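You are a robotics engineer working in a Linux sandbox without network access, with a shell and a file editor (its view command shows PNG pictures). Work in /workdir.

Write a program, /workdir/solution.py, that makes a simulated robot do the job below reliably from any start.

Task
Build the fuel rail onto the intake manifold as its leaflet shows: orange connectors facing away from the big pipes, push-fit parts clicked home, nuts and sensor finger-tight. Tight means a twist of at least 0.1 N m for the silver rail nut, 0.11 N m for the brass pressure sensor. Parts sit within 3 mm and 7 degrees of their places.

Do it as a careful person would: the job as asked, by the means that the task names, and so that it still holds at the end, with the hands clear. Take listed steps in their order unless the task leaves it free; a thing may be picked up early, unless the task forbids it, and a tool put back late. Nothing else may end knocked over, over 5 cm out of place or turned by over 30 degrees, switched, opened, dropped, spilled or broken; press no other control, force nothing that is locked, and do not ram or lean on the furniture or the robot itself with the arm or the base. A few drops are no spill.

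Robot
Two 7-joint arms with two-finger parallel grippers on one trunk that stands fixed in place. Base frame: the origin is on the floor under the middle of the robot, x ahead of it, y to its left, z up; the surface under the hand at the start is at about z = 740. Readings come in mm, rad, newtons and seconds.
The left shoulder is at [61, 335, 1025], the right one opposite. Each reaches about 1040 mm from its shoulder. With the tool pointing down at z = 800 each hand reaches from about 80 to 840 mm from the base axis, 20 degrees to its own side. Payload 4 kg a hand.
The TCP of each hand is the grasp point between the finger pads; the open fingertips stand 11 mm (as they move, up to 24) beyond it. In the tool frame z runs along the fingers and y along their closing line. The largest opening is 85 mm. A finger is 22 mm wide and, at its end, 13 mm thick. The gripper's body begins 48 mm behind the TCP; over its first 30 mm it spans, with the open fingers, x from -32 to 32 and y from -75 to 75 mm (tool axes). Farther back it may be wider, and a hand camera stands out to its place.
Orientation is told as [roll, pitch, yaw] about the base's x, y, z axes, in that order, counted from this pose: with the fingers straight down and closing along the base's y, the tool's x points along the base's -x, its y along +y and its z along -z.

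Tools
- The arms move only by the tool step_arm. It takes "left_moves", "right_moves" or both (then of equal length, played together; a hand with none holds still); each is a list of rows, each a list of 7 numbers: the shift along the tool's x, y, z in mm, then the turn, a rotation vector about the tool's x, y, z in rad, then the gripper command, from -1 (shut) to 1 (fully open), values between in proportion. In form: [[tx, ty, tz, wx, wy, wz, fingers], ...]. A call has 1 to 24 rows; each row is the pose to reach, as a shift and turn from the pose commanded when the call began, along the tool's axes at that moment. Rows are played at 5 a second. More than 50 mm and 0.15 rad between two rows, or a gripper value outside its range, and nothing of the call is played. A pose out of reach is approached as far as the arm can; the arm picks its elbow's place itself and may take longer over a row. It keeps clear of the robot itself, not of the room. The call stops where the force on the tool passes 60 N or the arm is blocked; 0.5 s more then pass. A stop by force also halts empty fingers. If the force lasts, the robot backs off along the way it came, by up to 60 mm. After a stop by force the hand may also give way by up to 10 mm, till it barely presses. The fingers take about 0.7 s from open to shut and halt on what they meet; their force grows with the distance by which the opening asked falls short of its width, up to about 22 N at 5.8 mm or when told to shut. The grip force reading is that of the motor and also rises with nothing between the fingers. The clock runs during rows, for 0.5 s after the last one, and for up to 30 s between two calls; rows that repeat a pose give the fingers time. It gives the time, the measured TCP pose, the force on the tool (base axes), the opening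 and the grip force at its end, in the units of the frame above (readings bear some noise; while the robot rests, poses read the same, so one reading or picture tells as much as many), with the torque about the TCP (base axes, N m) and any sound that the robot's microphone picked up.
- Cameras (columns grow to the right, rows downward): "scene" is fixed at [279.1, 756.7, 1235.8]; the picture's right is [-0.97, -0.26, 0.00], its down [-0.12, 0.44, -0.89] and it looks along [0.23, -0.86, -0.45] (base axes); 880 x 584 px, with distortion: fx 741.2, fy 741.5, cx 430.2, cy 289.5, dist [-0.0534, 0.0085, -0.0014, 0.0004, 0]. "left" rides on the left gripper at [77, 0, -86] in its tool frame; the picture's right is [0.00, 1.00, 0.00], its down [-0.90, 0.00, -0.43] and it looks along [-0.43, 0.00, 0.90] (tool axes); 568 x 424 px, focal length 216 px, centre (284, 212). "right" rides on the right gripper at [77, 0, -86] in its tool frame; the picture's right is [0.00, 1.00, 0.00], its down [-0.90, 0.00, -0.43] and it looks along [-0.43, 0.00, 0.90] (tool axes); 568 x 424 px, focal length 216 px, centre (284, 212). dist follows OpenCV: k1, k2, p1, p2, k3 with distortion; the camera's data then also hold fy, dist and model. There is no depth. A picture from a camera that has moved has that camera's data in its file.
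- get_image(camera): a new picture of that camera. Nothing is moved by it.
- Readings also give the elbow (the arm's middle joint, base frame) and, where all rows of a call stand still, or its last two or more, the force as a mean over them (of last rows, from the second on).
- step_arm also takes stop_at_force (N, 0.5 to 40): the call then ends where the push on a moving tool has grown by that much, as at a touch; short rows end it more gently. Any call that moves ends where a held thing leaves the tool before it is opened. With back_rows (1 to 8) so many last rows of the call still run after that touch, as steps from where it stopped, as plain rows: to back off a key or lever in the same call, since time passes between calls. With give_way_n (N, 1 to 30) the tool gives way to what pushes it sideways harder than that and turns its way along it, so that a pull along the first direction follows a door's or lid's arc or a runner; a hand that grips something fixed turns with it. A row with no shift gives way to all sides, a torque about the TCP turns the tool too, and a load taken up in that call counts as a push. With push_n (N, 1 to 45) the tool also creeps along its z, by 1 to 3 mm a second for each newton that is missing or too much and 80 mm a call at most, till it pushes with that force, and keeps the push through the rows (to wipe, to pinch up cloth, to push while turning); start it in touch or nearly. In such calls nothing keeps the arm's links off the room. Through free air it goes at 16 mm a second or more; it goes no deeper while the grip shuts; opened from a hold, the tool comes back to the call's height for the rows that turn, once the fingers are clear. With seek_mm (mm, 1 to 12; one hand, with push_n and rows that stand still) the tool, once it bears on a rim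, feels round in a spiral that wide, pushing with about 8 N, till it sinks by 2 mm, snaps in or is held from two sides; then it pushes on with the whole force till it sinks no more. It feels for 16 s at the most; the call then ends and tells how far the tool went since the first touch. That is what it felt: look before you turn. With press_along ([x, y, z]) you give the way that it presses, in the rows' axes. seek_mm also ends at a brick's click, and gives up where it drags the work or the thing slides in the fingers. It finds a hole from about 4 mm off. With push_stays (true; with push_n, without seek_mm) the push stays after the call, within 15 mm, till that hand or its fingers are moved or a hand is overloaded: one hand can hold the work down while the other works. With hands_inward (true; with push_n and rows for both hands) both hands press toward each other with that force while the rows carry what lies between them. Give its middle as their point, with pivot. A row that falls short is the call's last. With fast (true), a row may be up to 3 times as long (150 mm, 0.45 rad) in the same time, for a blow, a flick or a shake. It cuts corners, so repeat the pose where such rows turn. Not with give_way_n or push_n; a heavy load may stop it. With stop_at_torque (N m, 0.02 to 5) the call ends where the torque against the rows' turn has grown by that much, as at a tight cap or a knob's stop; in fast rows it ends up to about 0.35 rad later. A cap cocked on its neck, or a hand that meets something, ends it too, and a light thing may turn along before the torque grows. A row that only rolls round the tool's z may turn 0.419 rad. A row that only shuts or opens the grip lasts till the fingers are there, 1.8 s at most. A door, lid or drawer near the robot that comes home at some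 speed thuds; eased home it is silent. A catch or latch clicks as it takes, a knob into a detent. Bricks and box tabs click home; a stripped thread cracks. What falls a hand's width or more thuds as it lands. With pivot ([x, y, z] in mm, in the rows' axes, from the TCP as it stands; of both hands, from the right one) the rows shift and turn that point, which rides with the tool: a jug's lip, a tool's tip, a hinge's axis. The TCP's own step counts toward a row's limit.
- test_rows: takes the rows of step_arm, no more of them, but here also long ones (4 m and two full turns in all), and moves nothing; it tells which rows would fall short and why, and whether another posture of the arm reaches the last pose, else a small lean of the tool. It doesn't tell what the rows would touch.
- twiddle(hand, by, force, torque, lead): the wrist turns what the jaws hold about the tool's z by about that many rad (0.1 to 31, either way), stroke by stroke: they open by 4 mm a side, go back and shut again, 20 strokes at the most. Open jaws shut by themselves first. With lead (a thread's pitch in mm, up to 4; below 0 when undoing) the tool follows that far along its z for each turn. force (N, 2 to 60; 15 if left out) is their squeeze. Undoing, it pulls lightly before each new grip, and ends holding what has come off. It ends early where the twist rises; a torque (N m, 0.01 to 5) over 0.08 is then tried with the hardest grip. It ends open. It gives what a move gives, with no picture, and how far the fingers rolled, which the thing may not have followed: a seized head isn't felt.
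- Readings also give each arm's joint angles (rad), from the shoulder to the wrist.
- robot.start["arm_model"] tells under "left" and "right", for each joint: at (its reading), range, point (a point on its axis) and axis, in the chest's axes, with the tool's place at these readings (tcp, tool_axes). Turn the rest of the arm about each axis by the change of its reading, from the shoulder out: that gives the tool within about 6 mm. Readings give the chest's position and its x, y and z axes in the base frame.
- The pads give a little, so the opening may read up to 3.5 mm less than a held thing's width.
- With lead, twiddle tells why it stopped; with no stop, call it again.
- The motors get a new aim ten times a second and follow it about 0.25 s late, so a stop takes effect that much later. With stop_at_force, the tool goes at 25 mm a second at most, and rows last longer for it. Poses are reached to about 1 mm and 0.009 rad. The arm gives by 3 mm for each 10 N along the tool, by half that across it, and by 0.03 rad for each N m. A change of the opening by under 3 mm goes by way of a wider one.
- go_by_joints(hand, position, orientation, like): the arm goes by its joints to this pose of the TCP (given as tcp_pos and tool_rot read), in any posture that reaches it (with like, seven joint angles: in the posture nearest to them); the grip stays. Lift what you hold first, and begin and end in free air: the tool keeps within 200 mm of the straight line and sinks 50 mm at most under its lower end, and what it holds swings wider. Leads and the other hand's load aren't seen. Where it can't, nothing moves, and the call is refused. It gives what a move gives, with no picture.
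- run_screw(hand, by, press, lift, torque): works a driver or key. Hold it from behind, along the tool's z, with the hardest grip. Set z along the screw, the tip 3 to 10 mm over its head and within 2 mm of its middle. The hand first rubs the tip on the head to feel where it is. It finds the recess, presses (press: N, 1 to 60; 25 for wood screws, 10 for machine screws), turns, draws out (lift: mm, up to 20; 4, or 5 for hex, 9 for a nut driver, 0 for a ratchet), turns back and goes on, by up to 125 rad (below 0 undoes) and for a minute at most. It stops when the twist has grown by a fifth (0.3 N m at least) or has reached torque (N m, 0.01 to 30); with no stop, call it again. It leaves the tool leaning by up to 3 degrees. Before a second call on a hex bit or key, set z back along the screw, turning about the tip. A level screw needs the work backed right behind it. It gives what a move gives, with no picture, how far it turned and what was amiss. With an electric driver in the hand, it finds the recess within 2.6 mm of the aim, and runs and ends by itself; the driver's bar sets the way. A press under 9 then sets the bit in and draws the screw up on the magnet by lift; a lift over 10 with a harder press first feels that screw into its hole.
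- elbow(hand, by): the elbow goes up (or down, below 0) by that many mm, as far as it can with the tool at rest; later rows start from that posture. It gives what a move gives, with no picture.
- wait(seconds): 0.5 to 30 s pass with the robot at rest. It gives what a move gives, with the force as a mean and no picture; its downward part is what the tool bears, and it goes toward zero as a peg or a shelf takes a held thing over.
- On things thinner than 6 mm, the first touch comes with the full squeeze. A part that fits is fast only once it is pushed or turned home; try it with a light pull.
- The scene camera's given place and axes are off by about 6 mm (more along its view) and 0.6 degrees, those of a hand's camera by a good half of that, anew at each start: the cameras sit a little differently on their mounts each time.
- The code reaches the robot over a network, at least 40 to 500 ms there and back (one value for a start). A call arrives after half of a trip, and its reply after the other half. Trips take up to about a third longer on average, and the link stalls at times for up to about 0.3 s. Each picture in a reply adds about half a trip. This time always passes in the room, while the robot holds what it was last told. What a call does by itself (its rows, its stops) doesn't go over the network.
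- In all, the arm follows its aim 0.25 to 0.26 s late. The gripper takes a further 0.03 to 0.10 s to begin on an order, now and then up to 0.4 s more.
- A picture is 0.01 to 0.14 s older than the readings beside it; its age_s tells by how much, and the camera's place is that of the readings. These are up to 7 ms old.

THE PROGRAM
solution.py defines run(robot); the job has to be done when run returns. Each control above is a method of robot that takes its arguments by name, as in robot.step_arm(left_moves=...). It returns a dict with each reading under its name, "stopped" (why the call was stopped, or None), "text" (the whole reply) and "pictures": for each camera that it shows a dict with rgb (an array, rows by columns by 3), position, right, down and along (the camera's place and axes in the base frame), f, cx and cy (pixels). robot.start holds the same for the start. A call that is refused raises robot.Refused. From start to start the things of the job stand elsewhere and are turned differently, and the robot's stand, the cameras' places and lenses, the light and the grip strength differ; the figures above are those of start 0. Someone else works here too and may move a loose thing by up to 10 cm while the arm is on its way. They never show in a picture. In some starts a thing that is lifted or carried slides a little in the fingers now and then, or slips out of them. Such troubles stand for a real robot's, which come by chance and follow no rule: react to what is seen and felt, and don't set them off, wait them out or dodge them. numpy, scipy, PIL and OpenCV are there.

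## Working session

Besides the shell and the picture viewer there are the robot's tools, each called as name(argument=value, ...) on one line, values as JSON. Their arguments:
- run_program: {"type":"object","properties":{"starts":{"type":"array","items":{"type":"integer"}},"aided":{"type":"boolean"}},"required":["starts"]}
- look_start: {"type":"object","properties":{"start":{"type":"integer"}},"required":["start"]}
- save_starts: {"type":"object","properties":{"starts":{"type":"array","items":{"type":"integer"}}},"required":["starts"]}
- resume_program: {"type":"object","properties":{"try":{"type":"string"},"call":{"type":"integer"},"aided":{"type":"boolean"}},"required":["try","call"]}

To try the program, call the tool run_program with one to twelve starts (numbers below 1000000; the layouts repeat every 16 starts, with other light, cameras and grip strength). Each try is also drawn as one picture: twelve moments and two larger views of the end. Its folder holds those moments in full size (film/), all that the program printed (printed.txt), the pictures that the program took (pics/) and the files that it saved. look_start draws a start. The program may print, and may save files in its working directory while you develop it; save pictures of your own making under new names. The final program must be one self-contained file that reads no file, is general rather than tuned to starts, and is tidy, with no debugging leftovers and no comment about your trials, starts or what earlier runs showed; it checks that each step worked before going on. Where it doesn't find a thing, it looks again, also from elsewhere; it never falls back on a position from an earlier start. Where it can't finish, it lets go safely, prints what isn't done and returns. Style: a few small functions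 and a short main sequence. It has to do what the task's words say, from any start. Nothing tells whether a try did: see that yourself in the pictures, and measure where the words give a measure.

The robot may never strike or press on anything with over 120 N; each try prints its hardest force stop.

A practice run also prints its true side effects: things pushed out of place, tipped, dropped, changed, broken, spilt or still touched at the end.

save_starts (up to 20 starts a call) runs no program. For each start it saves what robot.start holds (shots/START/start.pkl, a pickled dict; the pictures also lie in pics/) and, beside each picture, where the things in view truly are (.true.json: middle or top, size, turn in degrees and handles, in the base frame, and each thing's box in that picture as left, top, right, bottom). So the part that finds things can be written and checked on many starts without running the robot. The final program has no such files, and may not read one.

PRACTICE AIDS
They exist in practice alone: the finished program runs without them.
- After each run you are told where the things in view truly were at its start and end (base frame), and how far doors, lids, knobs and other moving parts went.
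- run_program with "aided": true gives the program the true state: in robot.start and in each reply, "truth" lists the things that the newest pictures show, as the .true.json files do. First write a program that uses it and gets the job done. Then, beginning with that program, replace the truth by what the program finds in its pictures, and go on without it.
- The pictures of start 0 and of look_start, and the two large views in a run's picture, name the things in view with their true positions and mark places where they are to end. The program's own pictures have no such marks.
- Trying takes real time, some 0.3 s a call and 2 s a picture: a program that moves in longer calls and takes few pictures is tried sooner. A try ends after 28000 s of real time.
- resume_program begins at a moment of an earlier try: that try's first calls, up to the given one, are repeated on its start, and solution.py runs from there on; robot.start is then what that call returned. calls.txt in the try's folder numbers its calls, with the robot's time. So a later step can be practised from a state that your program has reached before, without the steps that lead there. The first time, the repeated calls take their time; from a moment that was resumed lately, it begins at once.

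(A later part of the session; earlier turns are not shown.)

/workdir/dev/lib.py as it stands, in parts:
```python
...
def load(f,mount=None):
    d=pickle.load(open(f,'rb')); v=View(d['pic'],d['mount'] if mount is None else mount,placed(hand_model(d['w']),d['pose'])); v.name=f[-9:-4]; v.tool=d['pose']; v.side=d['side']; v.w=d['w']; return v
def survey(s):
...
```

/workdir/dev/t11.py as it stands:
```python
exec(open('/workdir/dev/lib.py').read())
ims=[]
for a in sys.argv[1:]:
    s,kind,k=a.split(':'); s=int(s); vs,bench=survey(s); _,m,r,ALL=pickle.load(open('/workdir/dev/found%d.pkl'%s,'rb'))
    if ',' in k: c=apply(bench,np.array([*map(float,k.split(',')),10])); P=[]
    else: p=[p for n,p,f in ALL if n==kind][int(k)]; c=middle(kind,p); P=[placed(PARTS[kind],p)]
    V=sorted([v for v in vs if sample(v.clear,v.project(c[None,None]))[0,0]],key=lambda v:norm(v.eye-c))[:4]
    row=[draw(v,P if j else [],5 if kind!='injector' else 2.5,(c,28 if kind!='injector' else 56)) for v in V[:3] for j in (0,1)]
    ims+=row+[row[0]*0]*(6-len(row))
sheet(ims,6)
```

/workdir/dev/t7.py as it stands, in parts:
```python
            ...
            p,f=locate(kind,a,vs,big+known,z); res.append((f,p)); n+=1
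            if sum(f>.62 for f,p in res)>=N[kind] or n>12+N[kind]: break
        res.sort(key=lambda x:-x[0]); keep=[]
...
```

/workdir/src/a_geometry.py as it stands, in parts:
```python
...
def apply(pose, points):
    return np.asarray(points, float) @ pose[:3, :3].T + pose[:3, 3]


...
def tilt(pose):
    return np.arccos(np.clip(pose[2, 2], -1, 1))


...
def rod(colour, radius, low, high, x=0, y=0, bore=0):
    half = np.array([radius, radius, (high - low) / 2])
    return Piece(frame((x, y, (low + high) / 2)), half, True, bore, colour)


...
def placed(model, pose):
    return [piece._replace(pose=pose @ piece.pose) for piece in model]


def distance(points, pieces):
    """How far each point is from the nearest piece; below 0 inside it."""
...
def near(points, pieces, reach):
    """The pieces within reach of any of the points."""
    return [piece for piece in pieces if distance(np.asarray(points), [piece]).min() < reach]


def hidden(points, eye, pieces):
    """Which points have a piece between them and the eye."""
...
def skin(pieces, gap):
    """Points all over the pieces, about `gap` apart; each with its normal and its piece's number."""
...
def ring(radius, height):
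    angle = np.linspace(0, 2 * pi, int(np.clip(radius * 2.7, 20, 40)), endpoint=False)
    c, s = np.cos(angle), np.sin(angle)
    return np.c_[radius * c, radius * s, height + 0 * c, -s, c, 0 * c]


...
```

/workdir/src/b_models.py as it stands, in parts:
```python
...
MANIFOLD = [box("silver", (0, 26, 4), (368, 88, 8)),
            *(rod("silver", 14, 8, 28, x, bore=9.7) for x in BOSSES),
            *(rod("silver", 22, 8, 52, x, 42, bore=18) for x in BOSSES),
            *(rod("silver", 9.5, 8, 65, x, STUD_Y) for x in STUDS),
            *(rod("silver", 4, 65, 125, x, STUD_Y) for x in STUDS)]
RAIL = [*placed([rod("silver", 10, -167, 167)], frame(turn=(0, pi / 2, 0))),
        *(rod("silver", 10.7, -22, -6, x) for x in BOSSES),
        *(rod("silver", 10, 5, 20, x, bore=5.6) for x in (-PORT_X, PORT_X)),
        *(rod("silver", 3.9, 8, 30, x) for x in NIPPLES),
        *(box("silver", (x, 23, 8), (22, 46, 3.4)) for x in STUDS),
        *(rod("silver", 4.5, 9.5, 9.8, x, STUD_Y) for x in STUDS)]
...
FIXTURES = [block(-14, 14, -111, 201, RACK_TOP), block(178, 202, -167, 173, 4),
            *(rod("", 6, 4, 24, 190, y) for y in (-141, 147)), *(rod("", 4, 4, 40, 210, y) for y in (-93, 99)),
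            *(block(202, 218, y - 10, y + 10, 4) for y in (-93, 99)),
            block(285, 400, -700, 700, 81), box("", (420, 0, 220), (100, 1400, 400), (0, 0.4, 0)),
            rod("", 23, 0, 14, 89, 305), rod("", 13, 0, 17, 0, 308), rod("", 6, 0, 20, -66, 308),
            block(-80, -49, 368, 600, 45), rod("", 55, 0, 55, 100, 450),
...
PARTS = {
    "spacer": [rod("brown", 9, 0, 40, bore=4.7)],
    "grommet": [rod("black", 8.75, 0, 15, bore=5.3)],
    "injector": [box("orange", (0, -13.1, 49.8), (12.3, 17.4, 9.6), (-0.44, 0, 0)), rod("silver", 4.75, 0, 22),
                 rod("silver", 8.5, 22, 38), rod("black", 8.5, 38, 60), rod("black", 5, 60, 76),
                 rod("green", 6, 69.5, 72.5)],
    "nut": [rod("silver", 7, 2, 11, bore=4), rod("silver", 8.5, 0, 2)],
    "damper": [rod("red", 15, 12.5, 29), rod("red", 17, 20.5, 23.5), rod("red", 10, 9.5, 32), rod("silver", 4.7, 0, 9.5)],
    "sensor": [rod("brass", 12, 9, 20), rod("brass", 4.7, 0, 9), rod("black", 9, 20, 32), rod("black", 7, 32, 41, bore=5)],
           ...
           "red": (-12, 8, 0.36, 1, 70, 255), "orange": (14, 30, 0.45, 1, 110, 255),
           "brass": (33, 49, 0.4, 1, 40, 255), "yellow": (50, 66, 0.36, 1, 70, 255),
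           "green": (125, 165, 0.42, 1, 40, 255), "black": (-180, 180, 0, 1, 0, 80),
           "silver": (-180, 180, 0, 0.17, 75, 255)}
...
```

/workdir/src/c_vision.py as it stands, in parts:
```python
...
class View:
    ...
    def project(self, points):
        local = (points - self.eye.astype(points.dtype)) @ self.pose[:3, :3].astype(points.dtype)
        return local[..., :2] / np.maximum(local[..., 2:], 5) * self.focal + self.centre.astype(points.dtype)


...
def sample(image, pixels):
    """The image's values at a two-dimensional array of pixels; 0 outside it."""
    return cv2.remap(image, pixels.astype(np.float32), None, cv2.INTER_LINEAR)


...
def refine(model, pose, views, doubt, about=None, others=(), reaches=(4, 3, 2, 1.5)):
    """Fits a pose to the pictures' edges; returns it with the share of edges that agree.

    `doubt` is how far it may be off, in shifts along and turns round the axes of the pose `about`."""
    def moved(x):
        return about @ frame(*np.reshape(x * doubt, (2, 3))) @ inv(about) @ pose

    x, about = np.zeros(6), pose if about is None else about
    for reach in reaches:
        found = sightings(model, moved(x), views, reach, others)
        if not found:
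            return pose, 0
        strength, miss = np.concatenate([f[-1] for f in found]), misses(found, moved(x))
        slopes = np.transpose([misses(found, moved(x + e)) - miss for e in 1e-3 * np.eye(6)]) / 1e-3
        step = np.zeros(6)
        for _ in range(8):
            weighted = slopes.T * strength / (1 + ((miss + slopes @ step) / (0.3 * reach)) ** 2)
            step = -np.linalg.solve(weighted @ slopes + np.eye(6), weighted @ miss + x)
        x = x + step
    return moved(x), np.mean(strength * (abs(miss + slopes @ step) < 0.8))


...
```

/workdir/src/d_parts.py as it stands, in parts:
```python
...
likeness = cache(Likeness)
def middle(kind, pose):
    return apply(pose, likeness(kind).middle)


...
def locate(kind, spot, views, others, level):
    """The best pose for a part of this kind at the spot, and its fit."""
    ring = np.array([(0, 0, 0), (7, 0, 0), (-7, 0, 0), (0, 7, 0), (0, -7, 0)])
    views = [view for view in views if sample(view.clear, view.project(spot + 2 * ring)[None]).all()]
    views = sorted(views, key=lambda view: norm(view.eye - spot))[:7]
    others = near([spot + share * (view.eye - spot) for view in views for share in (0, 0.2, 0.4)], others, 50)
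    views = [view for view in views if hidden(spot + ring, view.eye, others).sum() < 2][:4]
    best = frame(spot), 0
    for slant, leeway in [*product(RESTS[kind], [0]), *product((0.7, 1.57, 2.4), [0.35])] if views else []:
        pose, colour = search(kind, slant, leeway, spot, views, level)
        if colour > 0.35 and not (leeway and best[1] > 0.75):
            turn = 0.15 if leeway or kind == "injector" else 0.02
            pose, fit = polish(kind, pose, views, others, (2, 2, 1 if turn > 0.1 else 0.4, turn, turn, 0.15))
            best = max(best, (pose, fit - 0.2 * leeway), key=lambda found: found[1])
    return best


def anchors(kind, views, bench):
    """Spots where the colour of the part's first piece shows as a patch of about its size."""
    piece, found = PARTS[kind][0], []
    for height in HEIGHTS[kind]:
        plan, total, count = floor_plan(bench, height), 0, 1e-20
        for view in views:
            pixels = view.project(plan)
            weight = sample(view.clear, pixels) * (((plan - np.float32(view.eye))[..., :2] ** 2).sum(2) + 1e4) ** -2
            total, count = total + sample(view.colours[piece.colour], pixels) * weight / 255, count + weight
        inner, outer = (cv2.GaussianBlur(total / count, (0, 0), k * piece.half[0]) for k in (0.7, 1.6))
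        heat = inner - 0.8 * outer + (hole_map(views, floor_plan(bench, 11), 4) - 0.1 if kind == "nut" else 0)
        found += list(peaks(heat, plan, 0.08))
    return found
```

View /workdir/pics/s.png

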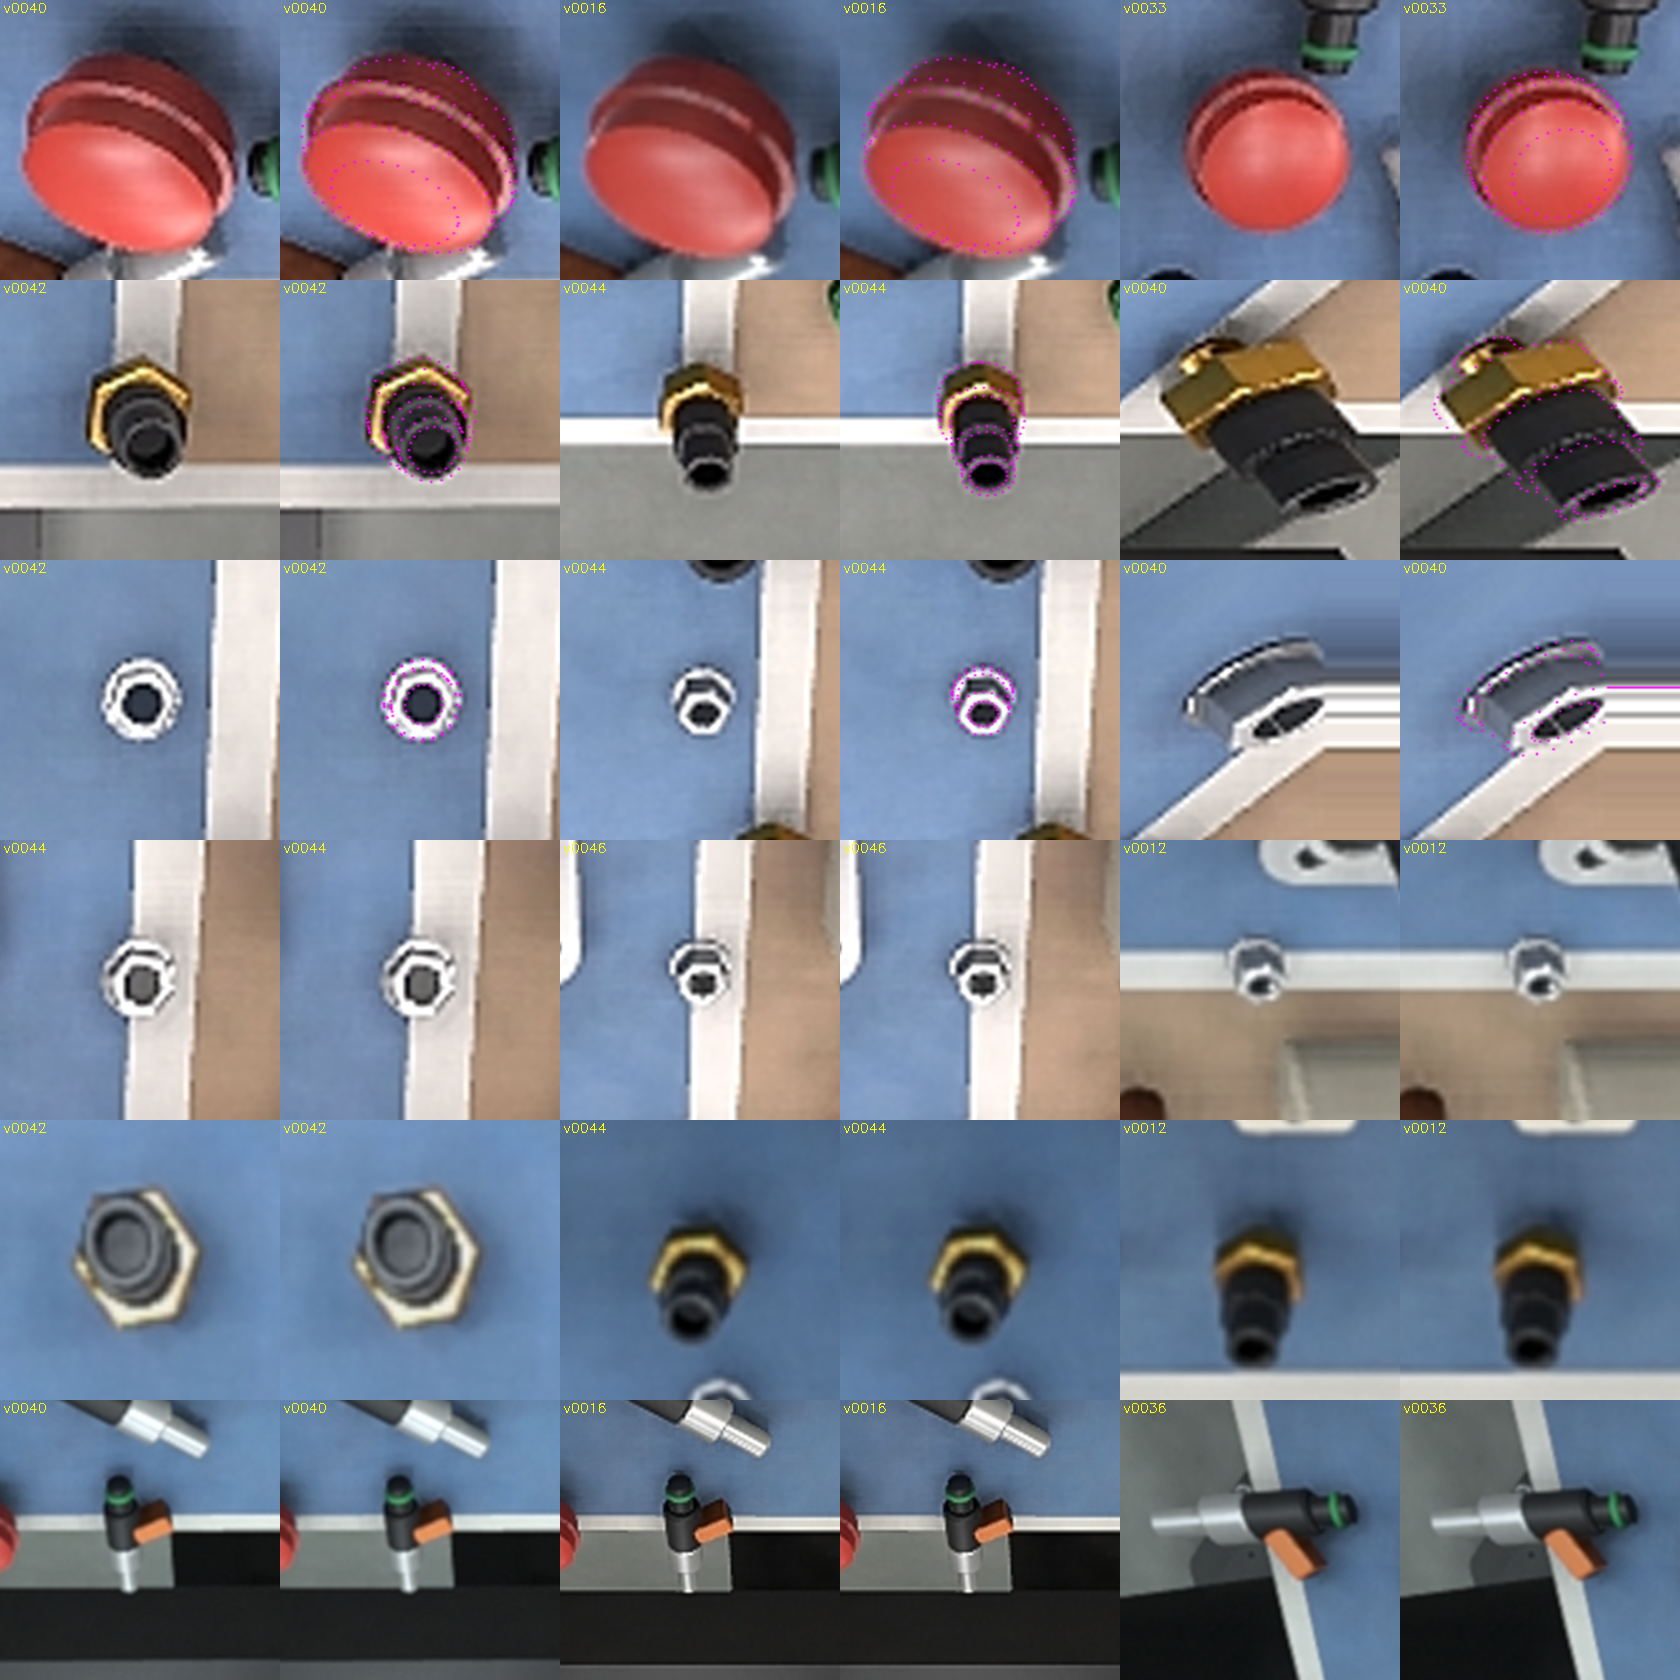

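```bash
cd /workdir && python3 - <<'E'
s=open('src/b_models.py').read()
s=s.replace('''rod("red", 10, 9.5, 32), rod("silver", 4.7, 0, 9.5)]''','''rod("red", 1, 29, 33), rod("silver", 4.7, 0, 12.5)]''')
s=s.replace('"brass": (33, 49, 0.4, 1, 40, 255)','"brass": (35, 50, 0.3, 1, 40, 255)').replace('"black": (-180, 180, 0, 1, 0, 80)','"black": (-180, 180, 0, 1, 0, 90)')
open('src/b_models.py','w').write(s)
s=open('src/a_geometry.py').read()
s=s.replace("int(np.clip(radius * 2.7, 20, 40))","int(np.clip(radius * 4, 4, 36))")
open('src/a_geometry.py','w').write(s)
s=open('src/c_vision.py').read()
s=s.replace("np.mean(strength * (abs(miss + slopes @ step) < 0.8))","strength @ (abs(miss + slopes @ step) < 0.8) / (len(miss) + 8)")
open('src/c_vision.py','w').write(s)
s=open('src/d_parts.py').read()
s=s.replace(".sum(2) + 1e4) ** -2",".sum(2) + 4e4) ** -2")
s=s.replace('''            best = max(best, (pose, fit - 0.2 * leeway), key=lambda found: found[1])''','''            sunk = -distance(apply(pose, likeness(kind).body), others).min()
            best = max(best, (pose, fit - 0.2 * leeway - 0.05 * max(sunk - 3, 0)), key=lambda found: found[1])''')
s=s.replace("not (leeway and best[1] > 0.75)","not (leeway and best[1] > 0.62)")
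open('src/d_parts.py','w').write(s)
E
sed -i 's/sum(f>.62 for f,p in res)/sum(f>.5 for f,p in res)/' dev/t7.py
python3 dev/t7.py 0 1 2 3 4 5 6 7 > /tmp/o1 & python3 dev/t7.py 8 9 10 11 12 13 14 15 > /tmp/o2; wait; cat /tmp/o1 /tmp/o2
```

```text
START 0
  inj 4  | 0.63 t90 e0.8,0.4 | 0.62 t89 e0.6,0.5 | 0.60 t90 e1.1,0.0 | 0.53 t89 e0.4,-0.3
  dam 1  | 0.63 t1 e0.7,-0.0
  sen 3  | 0.52 t1 e0.1,0.5
  spa 2  | 0.74 t1 e0.6,0.2 | 0.64 t1 e0.4,-0.2
  cap 2  | 0.78 t0 ?[25. 77.] | 0.71 t0 e0.6,-0.0
  gro 4  | 0.84 t1 e0.4,0.6 | 0.83 t1 e0.6,0.7 | 0.83 t1 e0.3,0.7 | 0.80 t0 e0.6,0.4
  nut 15  | 0.71 t0 e0.6,0.6 | 0.44 t98 ?[  75. -216.] || 0.29 [ 70. 229.]
  30s
START 1
  inj 14  | 0.60 t89 e0.6,-0.4 | 0.60 t89 e0.1,-0.7 | 0.48 t90 e1.5,-1.3 | 0.34 t4 e0.9,-3.3 || 0.22 [-72. 122.]
  dam 1  | 0.39 t79 e6.9,-4.5 TILT 135
  sen 1  | 0.51 t1 e0.3,0.1
  spa 2  | 0.58 t1 e0.9,-0.4 | 0.53 t1 e1.4,-0.5
  cap 2  | 0.60 t0 ?[ -12. -151.] | 0.57 t71 e0.7,1.3 TILT 86
  gro 4  | 0.85 t2 e0.6,0.0 | 0.84 t2 e0.5,-0.1 | 0.73 t1 e0.5,-0.0 | 0.68 t142 e0.7,-1.3 TILT 44
  nut 2  | 0.68 t1 ?[ -84. -198.] | 0.59 t0 e0.4,0.4
  37s
START 2
  inj 6  | 0.60 t90 e0.5,-0.2 | 0.55 t89 e0.5,-0.1 | 0.51 t90 e0.8,-0.2 | 0.44 t90 e0.7,-0.3 || 0.16 [ 35. 250.]
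  dam 1  | 0.56 t1 e1.2,-0.4
  sen 9  | 0.45 t0 e0.3,0.3 || 0.09 [  59. -254.]
  spa 2  | 0.56 t1 e0.9,-0.1 | 0.56 t1 e0.8,-0.5
  cap 2  | 0.77 t0 ?[ 24. -13.] | 0.68 t1 e0.9,-0.2
  gro 4  | 0.79 t1 e0.7,0.2 | 0.71 t2 e0.8,0.3 | 0.70 t0 e0.2,0.0 | 0.62 t173 e0.8,1.4 TILT 0
  nut 15  | 0.70 t0 e0.1,0.2 | 0.43 t0 ?[-124. -126.] || 0.32 [ 35. 249.]
  42s
START 3
  inj 4  | 0.62 t89 e1.5,3.4 | 0.59 t90 e1.0,0.1 | 0.57 t89 e0.7,0.1 | 0.54 t89 e0.4,0.0
  dam 1  | 0.61 t1 e0.9,-0.1
  sen 2  | 0.57 t1 e0.8,-0.1
  spa 2  | 0.72 t0 e0.9,-0.1 | 0.59 t1 e1.1,-0.4
  cap 2  | 0.68 t0 e0.4,-0.1 | 0.62 t1 ?[ -42. -144.]
  gro 5  | 0.80 t1 e0.3,0.3 | 0.70 t1 e1.1,-0.8 | 0.68 t1 e0.5,0.1 | 0.67 t0 e0.1,0.3 || 0.04 [ 218. -269.]
  nut 15  | 0.69 t1 e0.4,0.2 | 0.46 t1 ?[-120. -274.] || 0.32 [186. 164.]
  32s
START 4
  inj 16  | 0.60 t89 e1.1,-0.6 | 0.48 t90 e0.6,0.2 | 0.43 t68 e1.6,0.5 | 0.34 t93 e0.6,1.0 || 0.24 [ 61. 238.]
  dam 1  | 0.45 t180 e0.6,0.1
  sen 14  | 0.43 t1 e0.8,-0.2 || 0.11 [-42. 107.]
  spa 8  | 0.49 t1 e1.1,-0.6 | 0.47 t1 e0.6,-0.6 || 0.03 [-57.  32.]
  cap 2  | 0.66 t1 ?[ -72. -153.] | 0.36 t95 e0.7,1.0 TILT 86
  gro 5  | 0.72 t2 e0.8,0.0 | 0.70 t1 e1.1,-0.4 | 0.68 t0 e0.8,-0.2 | 0.67 t0 e0.8,-0.2 || 0.14 [ 221. -269.]
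  nut 15  | 0.68 t1 e0.5,-0.0 | 0.30 t98 ?[ 187. -157.] || 0.30 [195. 162.]
  63s
START 5
  inj 4  | 0.61 t90 e0.4,-0.2 | 0.61 t90 e0.5,0.4 | 0.59 t89 e0.8,-0.5 | 0.57 t89 e0.3,1.2
  dam 1  | 0.65 t1 e0.1,-0.4
  sen 14  | 0.12 t0 ?[ 175. -291.] || 0.06 [273. -72.]
  spa 7  | 0.57 t1 e0.6,-0.3 | 0.38 t13 e4.5,1.9 TILT 0 || 0.16 [-76. -59.]
  cap 2  | 0.79 t0 e0.3,-0.3 | 0.68 t1 ?[277. -74.]
  gro 4  | 0.81 t1 e0.2,0.2 | 0.80 t1 e0.5,0.2 | 0.80 t1 e0.3,0.3 | 0.71 t1 e0.5,0.0
  nut 2  | 0.71 t1 ?[-105.   63.] | 0.62 t0 e0.4,0.4
  35s
START 6
  inj 17  | 0.58 t88 e0.5,-0.5 | 0.55 t89 e0.8,0.3 | 0.52 t89 e0.6,-0.7 | 0.46 t89 e0.3,-0.4 || 0.01 [-113.  112.]
  dam 1  | 0.31 t47 e2.3,-5.0 TILT 180
  sen 14  | 0.38 t0 e1.5,-0.0 || 0.05 [269. -74.]
  spa 15  | 0.52 t1 e1.0,-0.4 | 0.47 t1 e0.1,-0.4 || 0.18 [-125.   94.]
  cap 2  | 0.79 t1 ?[ 111. -214.] | 0.62 t1 e0.4,-0.5
  gro 4  | 0.80 t1 e0.3,-0.5 | 0.80 t1 e0.4,-0.2 | 0.71 t2 e0.2,0.1 | 0.55 t1 e0.1,-0.0
  nut 2  | 0.68 t0 e0.5,-0.2 | 0.64 t0 ?[-42. 109.]
  58s
START 7
  inj 4  | 0.63 t88 e0.6,0.4 | 0.60 t95 e1.1,-0.2 | 0.59 t90 e0.5,0.0 | 0.57 t89 e0.3,0.0
  dam 1  | 0.56 t0 e0.2,-0.5
  sen 1  | 0.57 t0 e0.4,0.2
  spa 12  | 0.48 t1 e0.3,-0.3 | 0.39 t149 e9.8,0.9 TILT 0 || 0.12 [-83.  56.]
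  cap 2  | 0.75 t0 e0.3,-0.3 | 0.54 t0 ?[-67.  -5.]
  gro 4  | 0.86 t1 e0.2,0.0 | 0.81 t1 e0.9,0.1 | 0.79 t0 e0.6,0.4 | 0.77 t1 e0.6,0.3
  nut 2  | 0.61 t1 e0.9,0.2 | 0.61 t1 ?[  -5. -208.]
  26s
START 8
  inj 11  | 0.62 t89 e0.4,-0.3 | 0.53 t89 e0.4,0.3 | 0.44 t89 e1.0,2.8 | 0.38 t90 e1.2,0.5 || 0.14 [-121.   36.]
  dam 1  | 0.34 t81 e1.7,1.0
  sen 14  | 0.41 t1 e2.2,0.2 || 0.08 [ 185. -308.]
  spa 8  | 0.47 t1 e0.7,0.1 | 0.36 t175 e1.5,1.0 TILT 0 || 0.21 [-120.   29.]
  cap 2  | 0.70 t0 e0.3,0.4 | 0.56 t1 ?[ -89. -120.]
  gro 4  | 0.72 t1 e0.3,0.3 | 0.68 t0 e0.5,-0.0 | 0.65 t0 e0.6,0.2 | 0.63 t1 e0.0,0.8
  nut 2  | 0.57 t0 e0.4,0.8 | 0.56 t0 ?[ -84. -204.]
  50s
START 9
  inj 14  | 0.67 t89 e0.3,-0.2 | 0.66 t80 e0.2,1.2 | 0.25 t91 ?[-83. 211.] | 0.21 t123 ?[-34.   4.] || 0.20 [  9. 231.]
  dam 1  | 0.40 t43 e7.6,-4.6 TILT 113
  sen 14  | 0.59 t0 e0.2,0.4 || 0.12 [ -82. -338.]
  spa 2  | 0.60 t0 e0.2,-0.2 | 0.56 t0 e0.4,0.1
  cap 2  | 0.77 t0 ?[  16. -218.] | 0.76 t0 e0.9,0.2
  gro 4  | 0.86 t1 e0.1,0.5 | 0.85 t1 e0.5,0.7 | 0.83 t1 e0.5,0.2 | 0.81 t1 e0.5,0.7
  nut 2  | 0.69 t1 ?[ -48. -184.] | 0.65 t1 e0.6,0.6
  48s
START 10
  inj 6  | 0.69 t88 e0.7,-0.6 | 0.69 t87 e2.6,-5.3 | 0.63 t88 e0.3,-0.9 | 0.12 t57 ?[ -5. 301.]
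  dam 1  | 0.58 t0 e0.4,0.0
  sen 14  | 0.29 t99 ?[  0. 343.] || 0.18 [  48. -225.]
  spa 2  | 0.67 t1 e0.2,-0.0 | 0.62 t1 e0.1,0.2
  cap 2  | 0.75 t0 ?[  47. -224.] | 0.63 t1 e0.2,0.1
  gro 4  | 0.82 t1 e0.2,0.4 | 0.79 t1 e1.0,-0.1 | 0.75 t0 e0.4,0.5 | 0.68 t0 e0.4,0.5
  nut 2  | 0.71 t1 e0.3,0.4 | 0.64 t1 ?[243.   4.]
  34s
START 11
  inj 10  | 0.59 t90 e0.7,-0.3 | 0.55 t90 e0.4,0.5 | 0.54 t89 e0.4,0.1 | 0.37 t4 e3.4,-3.1 || 0.08 [  47. -226.]
  dam 1  | 0.60 t1 e0.1,-0.3
  sen 14  | 0.44 t5 e1.4,-0.1 || 0.03 [ -83. -339.]
  spa 2  | 0.61 t1 e0.7,-0.1 | 0.51 t0 e0.5,0.2
  cap 2  | 0.70 t1 e0.5,-0.0 | 0.51 t1 ?[ -22. -110.]
  gro 4  | 0.78 t1 e0.1,0.6 | 0.77 t1 e0.2,0.4 | 0.77 t0 e0.3,0.5 | 0.75 t1 e0.4,0.6
  nut 2  | 0.62 t1 ?[ -84. -205.] | 0.56 t4 e0.6,-0.2
  44s
START 12
  inj 5  | 0.62 t93 e0.2,-0.0 | 0.55 t89 e0.8,1.2 | 0.55 t89 e0.2,-0.5 | 0.11 t87 e6.6,-0.1
  dam 1  | 0.57 t1 e0.7,-0.4
  sen 14  | 0.48 t0 e0.3,0.1 || 0.15 [-127. -282.]
  spa 15  | 0.48 t1 e1.0,-0.9 | 0.24 t15 e5.4,1.4 TILT 0 || 0.16 [-120.    2.]
  cap 2  | 0.68 t1 ?[-67. -75.] | 0.65 t1 e1.3,-0.2
  gro 4  | 0.77 t1 e0.4,-0.1 | 0.74 t2 e0.8,-0.0 | 0.62 t1 e0.7,-0.1 | 0.51 t7 e0.6,2.6 TILT 0
  nut 2  | 0.71 t1 ?[-54. -29.] | 0.61 t0 e1.0,-0.4
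  42s
START 13
  inj 6  | 0.63 t90 e0.4,0.2 | 0.60 t89 e0.2,-0.8 | 0.58 t88 e0.6,0.1 | 0.44 t88 e1.9,3.4
  dam 1  | 0.64 t1 e0.8,-0.5
  sen 14  | 0.47 t101 e1.3,0.2 || 0.11 [ 105. -311.]
  spa 15  | 0.60 t1 e0.3,-0.1 | 0.48 t179 e0.3,0.1 TILT 0 || 0.19 [-117.   30.]
  cap 2  | 0.63 t0 ?[  99. -311.] | 0.60 t95 e0.7,1.0 TILT 86
  gro 4  | 0.81 t1 e0.5,0.2 | 0.77 t1 e0.2,0.4 | 0.74 t1 e0.5,0.2 | 0.60 t1 e0.6,0.2
  nut 2  | 0.71 t1 ?[-78. 160.] | 0.56 t0 e0.4,0.4
  43s
START 14
  inj 6  | 0.61 t90 e0.4,0.3 | 0.56 t89 e0.5,-0.2 | 0.56 t89 e0.3,-0.2 | 0.48 t89 e0.6,0.0
  dam 1  | 0.56 t0 e0.9,-0.6
  sen 14  | 0.46 t1 e0.8,-0.0 || 0.09 [ -79. -333.]
  spa 2  | 0.54 t179 e0.4,0.5 TILT 0 | 0.50 t1 e0.9,-0.1
  cap 2  | 0.72 t1 ?[  85. -211.] | 0.60 t1 e0.4,-0.1
  gro 4  | 0.81 t1 e0.5,0.4 | 0.80 t0 e0.4,0.2 | 0.74 t1 e0.5,0.0 | 0.71 t0 e0.6,-0.0
  nut 2  | 0.76 t0 e0.2,0.1 | 0.61 t0 ?[  44. -236.]
  34s
START 15
  inj 15  | 0.54 t89 e0.5,0.5 | 0.52 t70 e0.7,-1.2 | 0.47 t90 e0.3,-0.5 | 0.44 t89 e1.0,2.9 || 0.08 [-43. 231.]
  dam 1  | 0.65 t1 e0.4,-0.3
  sen 14  | 0.48 t1 e0.4,-0.4 || 0.17 [ 229. -311.]
  spa 6  | 0.44 t179 e0.1,-0.5 TILT 0 | 0.34 t1 e0.3,-0.2 || 0.10 [-94.  76.]
  cap 2  | 0.64 t0 e0.4,-0.3 | 0.59 t0 ?[  59. -266.]
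  gro 17  | 0.75 t1 e0.5,-0.2 | 0.69 t2 e0.2,-0.1 | 0.68 t1 e0.2,-0.4 | 0.30 t90 ?[ -74. -405.] || 0.29 [ 256. -166.]
  nut 2  | 0.71 t1 ?[  29. -132.] | 0.59 t1 e0.5,-0.4
  47s
```

```bash
cd /workdir && python3 dev/t11.py 1:damper:0 6:damper:0 9:damper:0 7:spacer:1 10:sensor:-20,-199 15:grommet:-75,-7
```

```text
(no output)
```

View /workdir/pics/s.png

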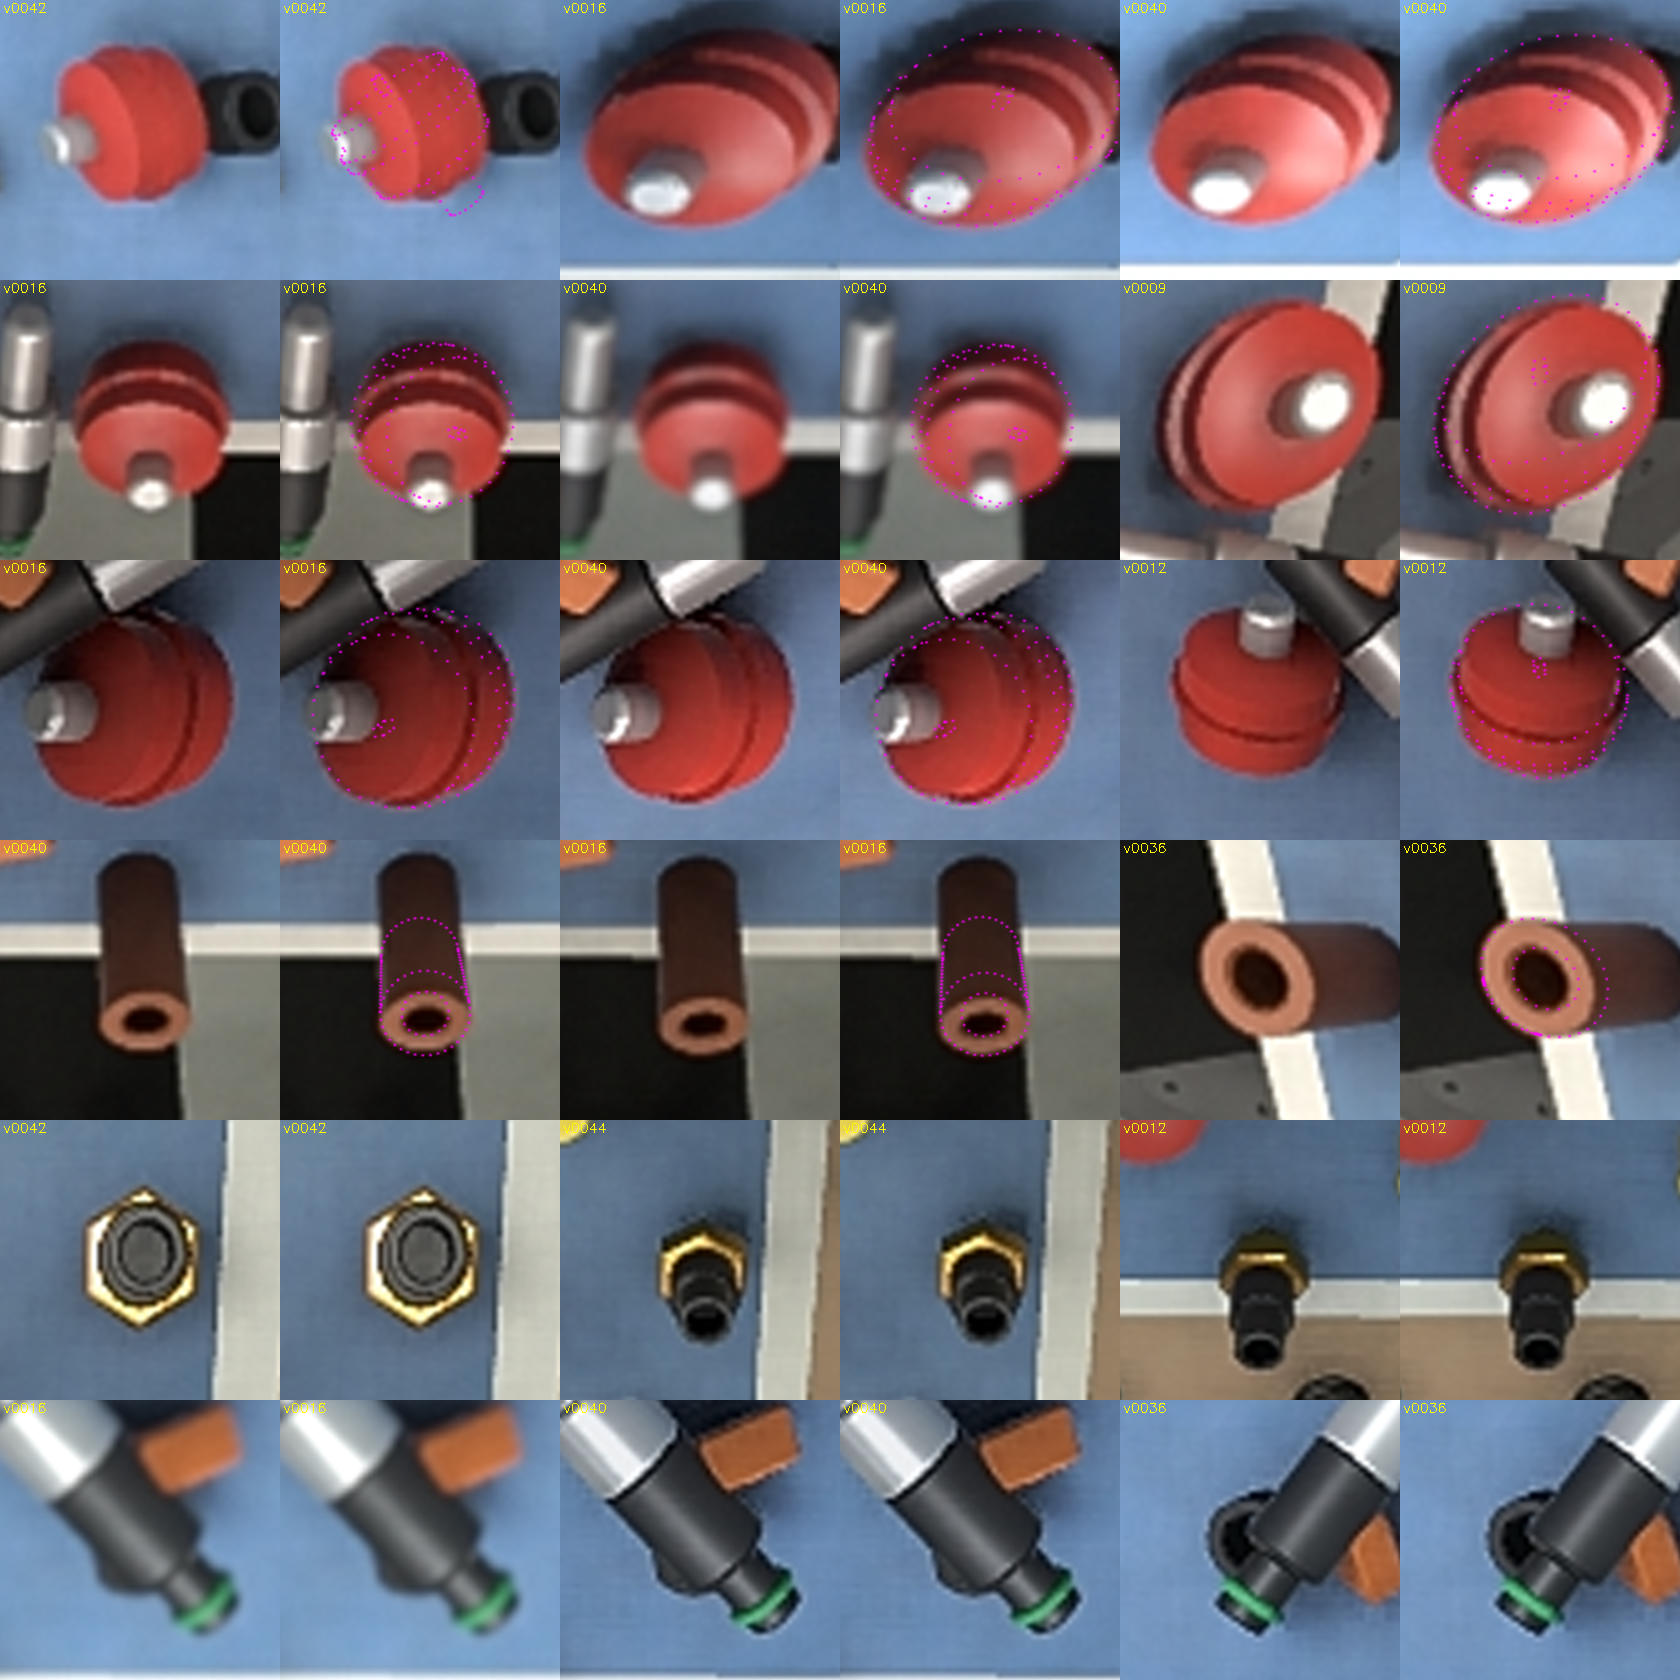

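```bash
cd /workdir && cat > dev/t12.py <<'E'
exec(open('/workdir/dev/lib.py').read())
from collections import defaultdict
S=defaultdict(list)
for s in range(16):
    vs,bench=survey(s); _,m,r,ALL=pickle.load(open('/workdir/dev/found%d.pkl'%s,'rb'))
    big=placed(MANIFOLD,m)+placed(RAIL,r)+placed(FIXTURES,bench)
    for v in vs:
        px=v.rgb.astype(np.float32); mat=px[(px[...,2]>1.35*px[...,0])&(px[...,2]>1.12*px[...,1])&(px[...,2]>90)]; px*=np.float32([96,122,154]/np.median(mat,0))
        for kind,p,f in ALL:
            if f<.5 and not(kind in('sensor','damper') and f>.44 and tilt(p)%pi<.1) or norm(middle(kind,p)-v.eye)>330: continue
            M=placed(PARTS[kind],p); k=skin(PARTS[kind],2.5); P=apply(p,k[:,:3]); n=k[:,3:6]@p[:3,:3].T; w=v.eye-P; w/=norm(w,axis=1)[:,None]
            ok=((n*w).sum(1)>.45)&(sample(v.clear,v.project(P)[None])[0]>0)
            if not ok.any(): continue
            ok&=~hidden(P+.2*n,v.eye,M+near([P[0],(P[0]*2+v.eye)/3],big,50))
            if not ok.any(): continue
            c=cv2.cvtColor(sample(px,v.project(P[ok])[None]),cv2.COLOR_RGB2HSV)[0]
            for j,q in enumerate(PARTS[kind]): S[kind[:3]+' '+q.colour].append(c[k[ok,6]==j])
for n,a in sorted(S.items()):
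    a=np.vstack(a); a[:,0]=(a[:,0]+90)%360-90; q=np.percentile(a,[10,25,50,75,90],axis=0)
    print(n.ljust(11),'H',q[:,0].round(),'S',q[:,1].round(2),'V',q[:,2].round())
E
python3 dev/t12.py
```

```text
cap yellow  H [50. 51. 53. 56. 63.] S [0.4  0.53 0.62 0.7  0.76] V [ 80. 107. 219. 242. 256.]
dam red     H [-1.  2.  3.  4.  5.] S [0.44 0.52 0.6  0.65 0.68] V [ 85. 139. 195. 211. 223.]
dam silver  H [-38. -22.  -7.   2. 223.] S [0.2  0.25 0.38 0.49 0.55] V [33. 41. 49. 61. 73.]
gro black   H [ 52. 172. 213. 219. 229.] S [0.02 0.05 0.1  0.21 0.37] V [19. 25. 47. 66. 77.]
inj black   H [ 19.  82. 159. 209. 219.] S [0.01 0.03 0.05 0.18 0.38] V [ 37.  47.  63.  85. 107.]
inj green   H [137. 140. 142. 146. 156.] S [0.33 0.39 0.44 0.48 0.52] V [ 63.  83. 104. 125. 146.]
inj orange  H [12. 19. 21. 23. 27.] S [0.22 0.44 0.56 0.64 0.69] V [ 62. 101. 158. 218. 235.]
inj silver  H [ 73. 121. 173. 204. 213.] S [0.01 0.02 0.03 0.06 0.11] V [102. 128. 157. 196. 238.]
nut silver  H [129. 185. 203. 212. 216.] S [0.02 0.03 0.06 0.11 0.2 ] V [ 88. 114. 152. 199. 234.]
sen black   H [ 28.  41. 201. 217. 228.] S [0.02 0.05 0.1  0.22 0.57] V [28. 32. 39. 58. 75.]
sen brass   H [ 36.  38.  43.  56. 200.] S [0.17 0.32 0.48 0.6  0.71] V [ 50.  59.  90. 147. 197.]
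spa brown   H [10. 14. 17. 18. 21.] S [0.34 0.42 0.47 0.52 0.57] V [ 50.  61.  74. 114. 157.]
```

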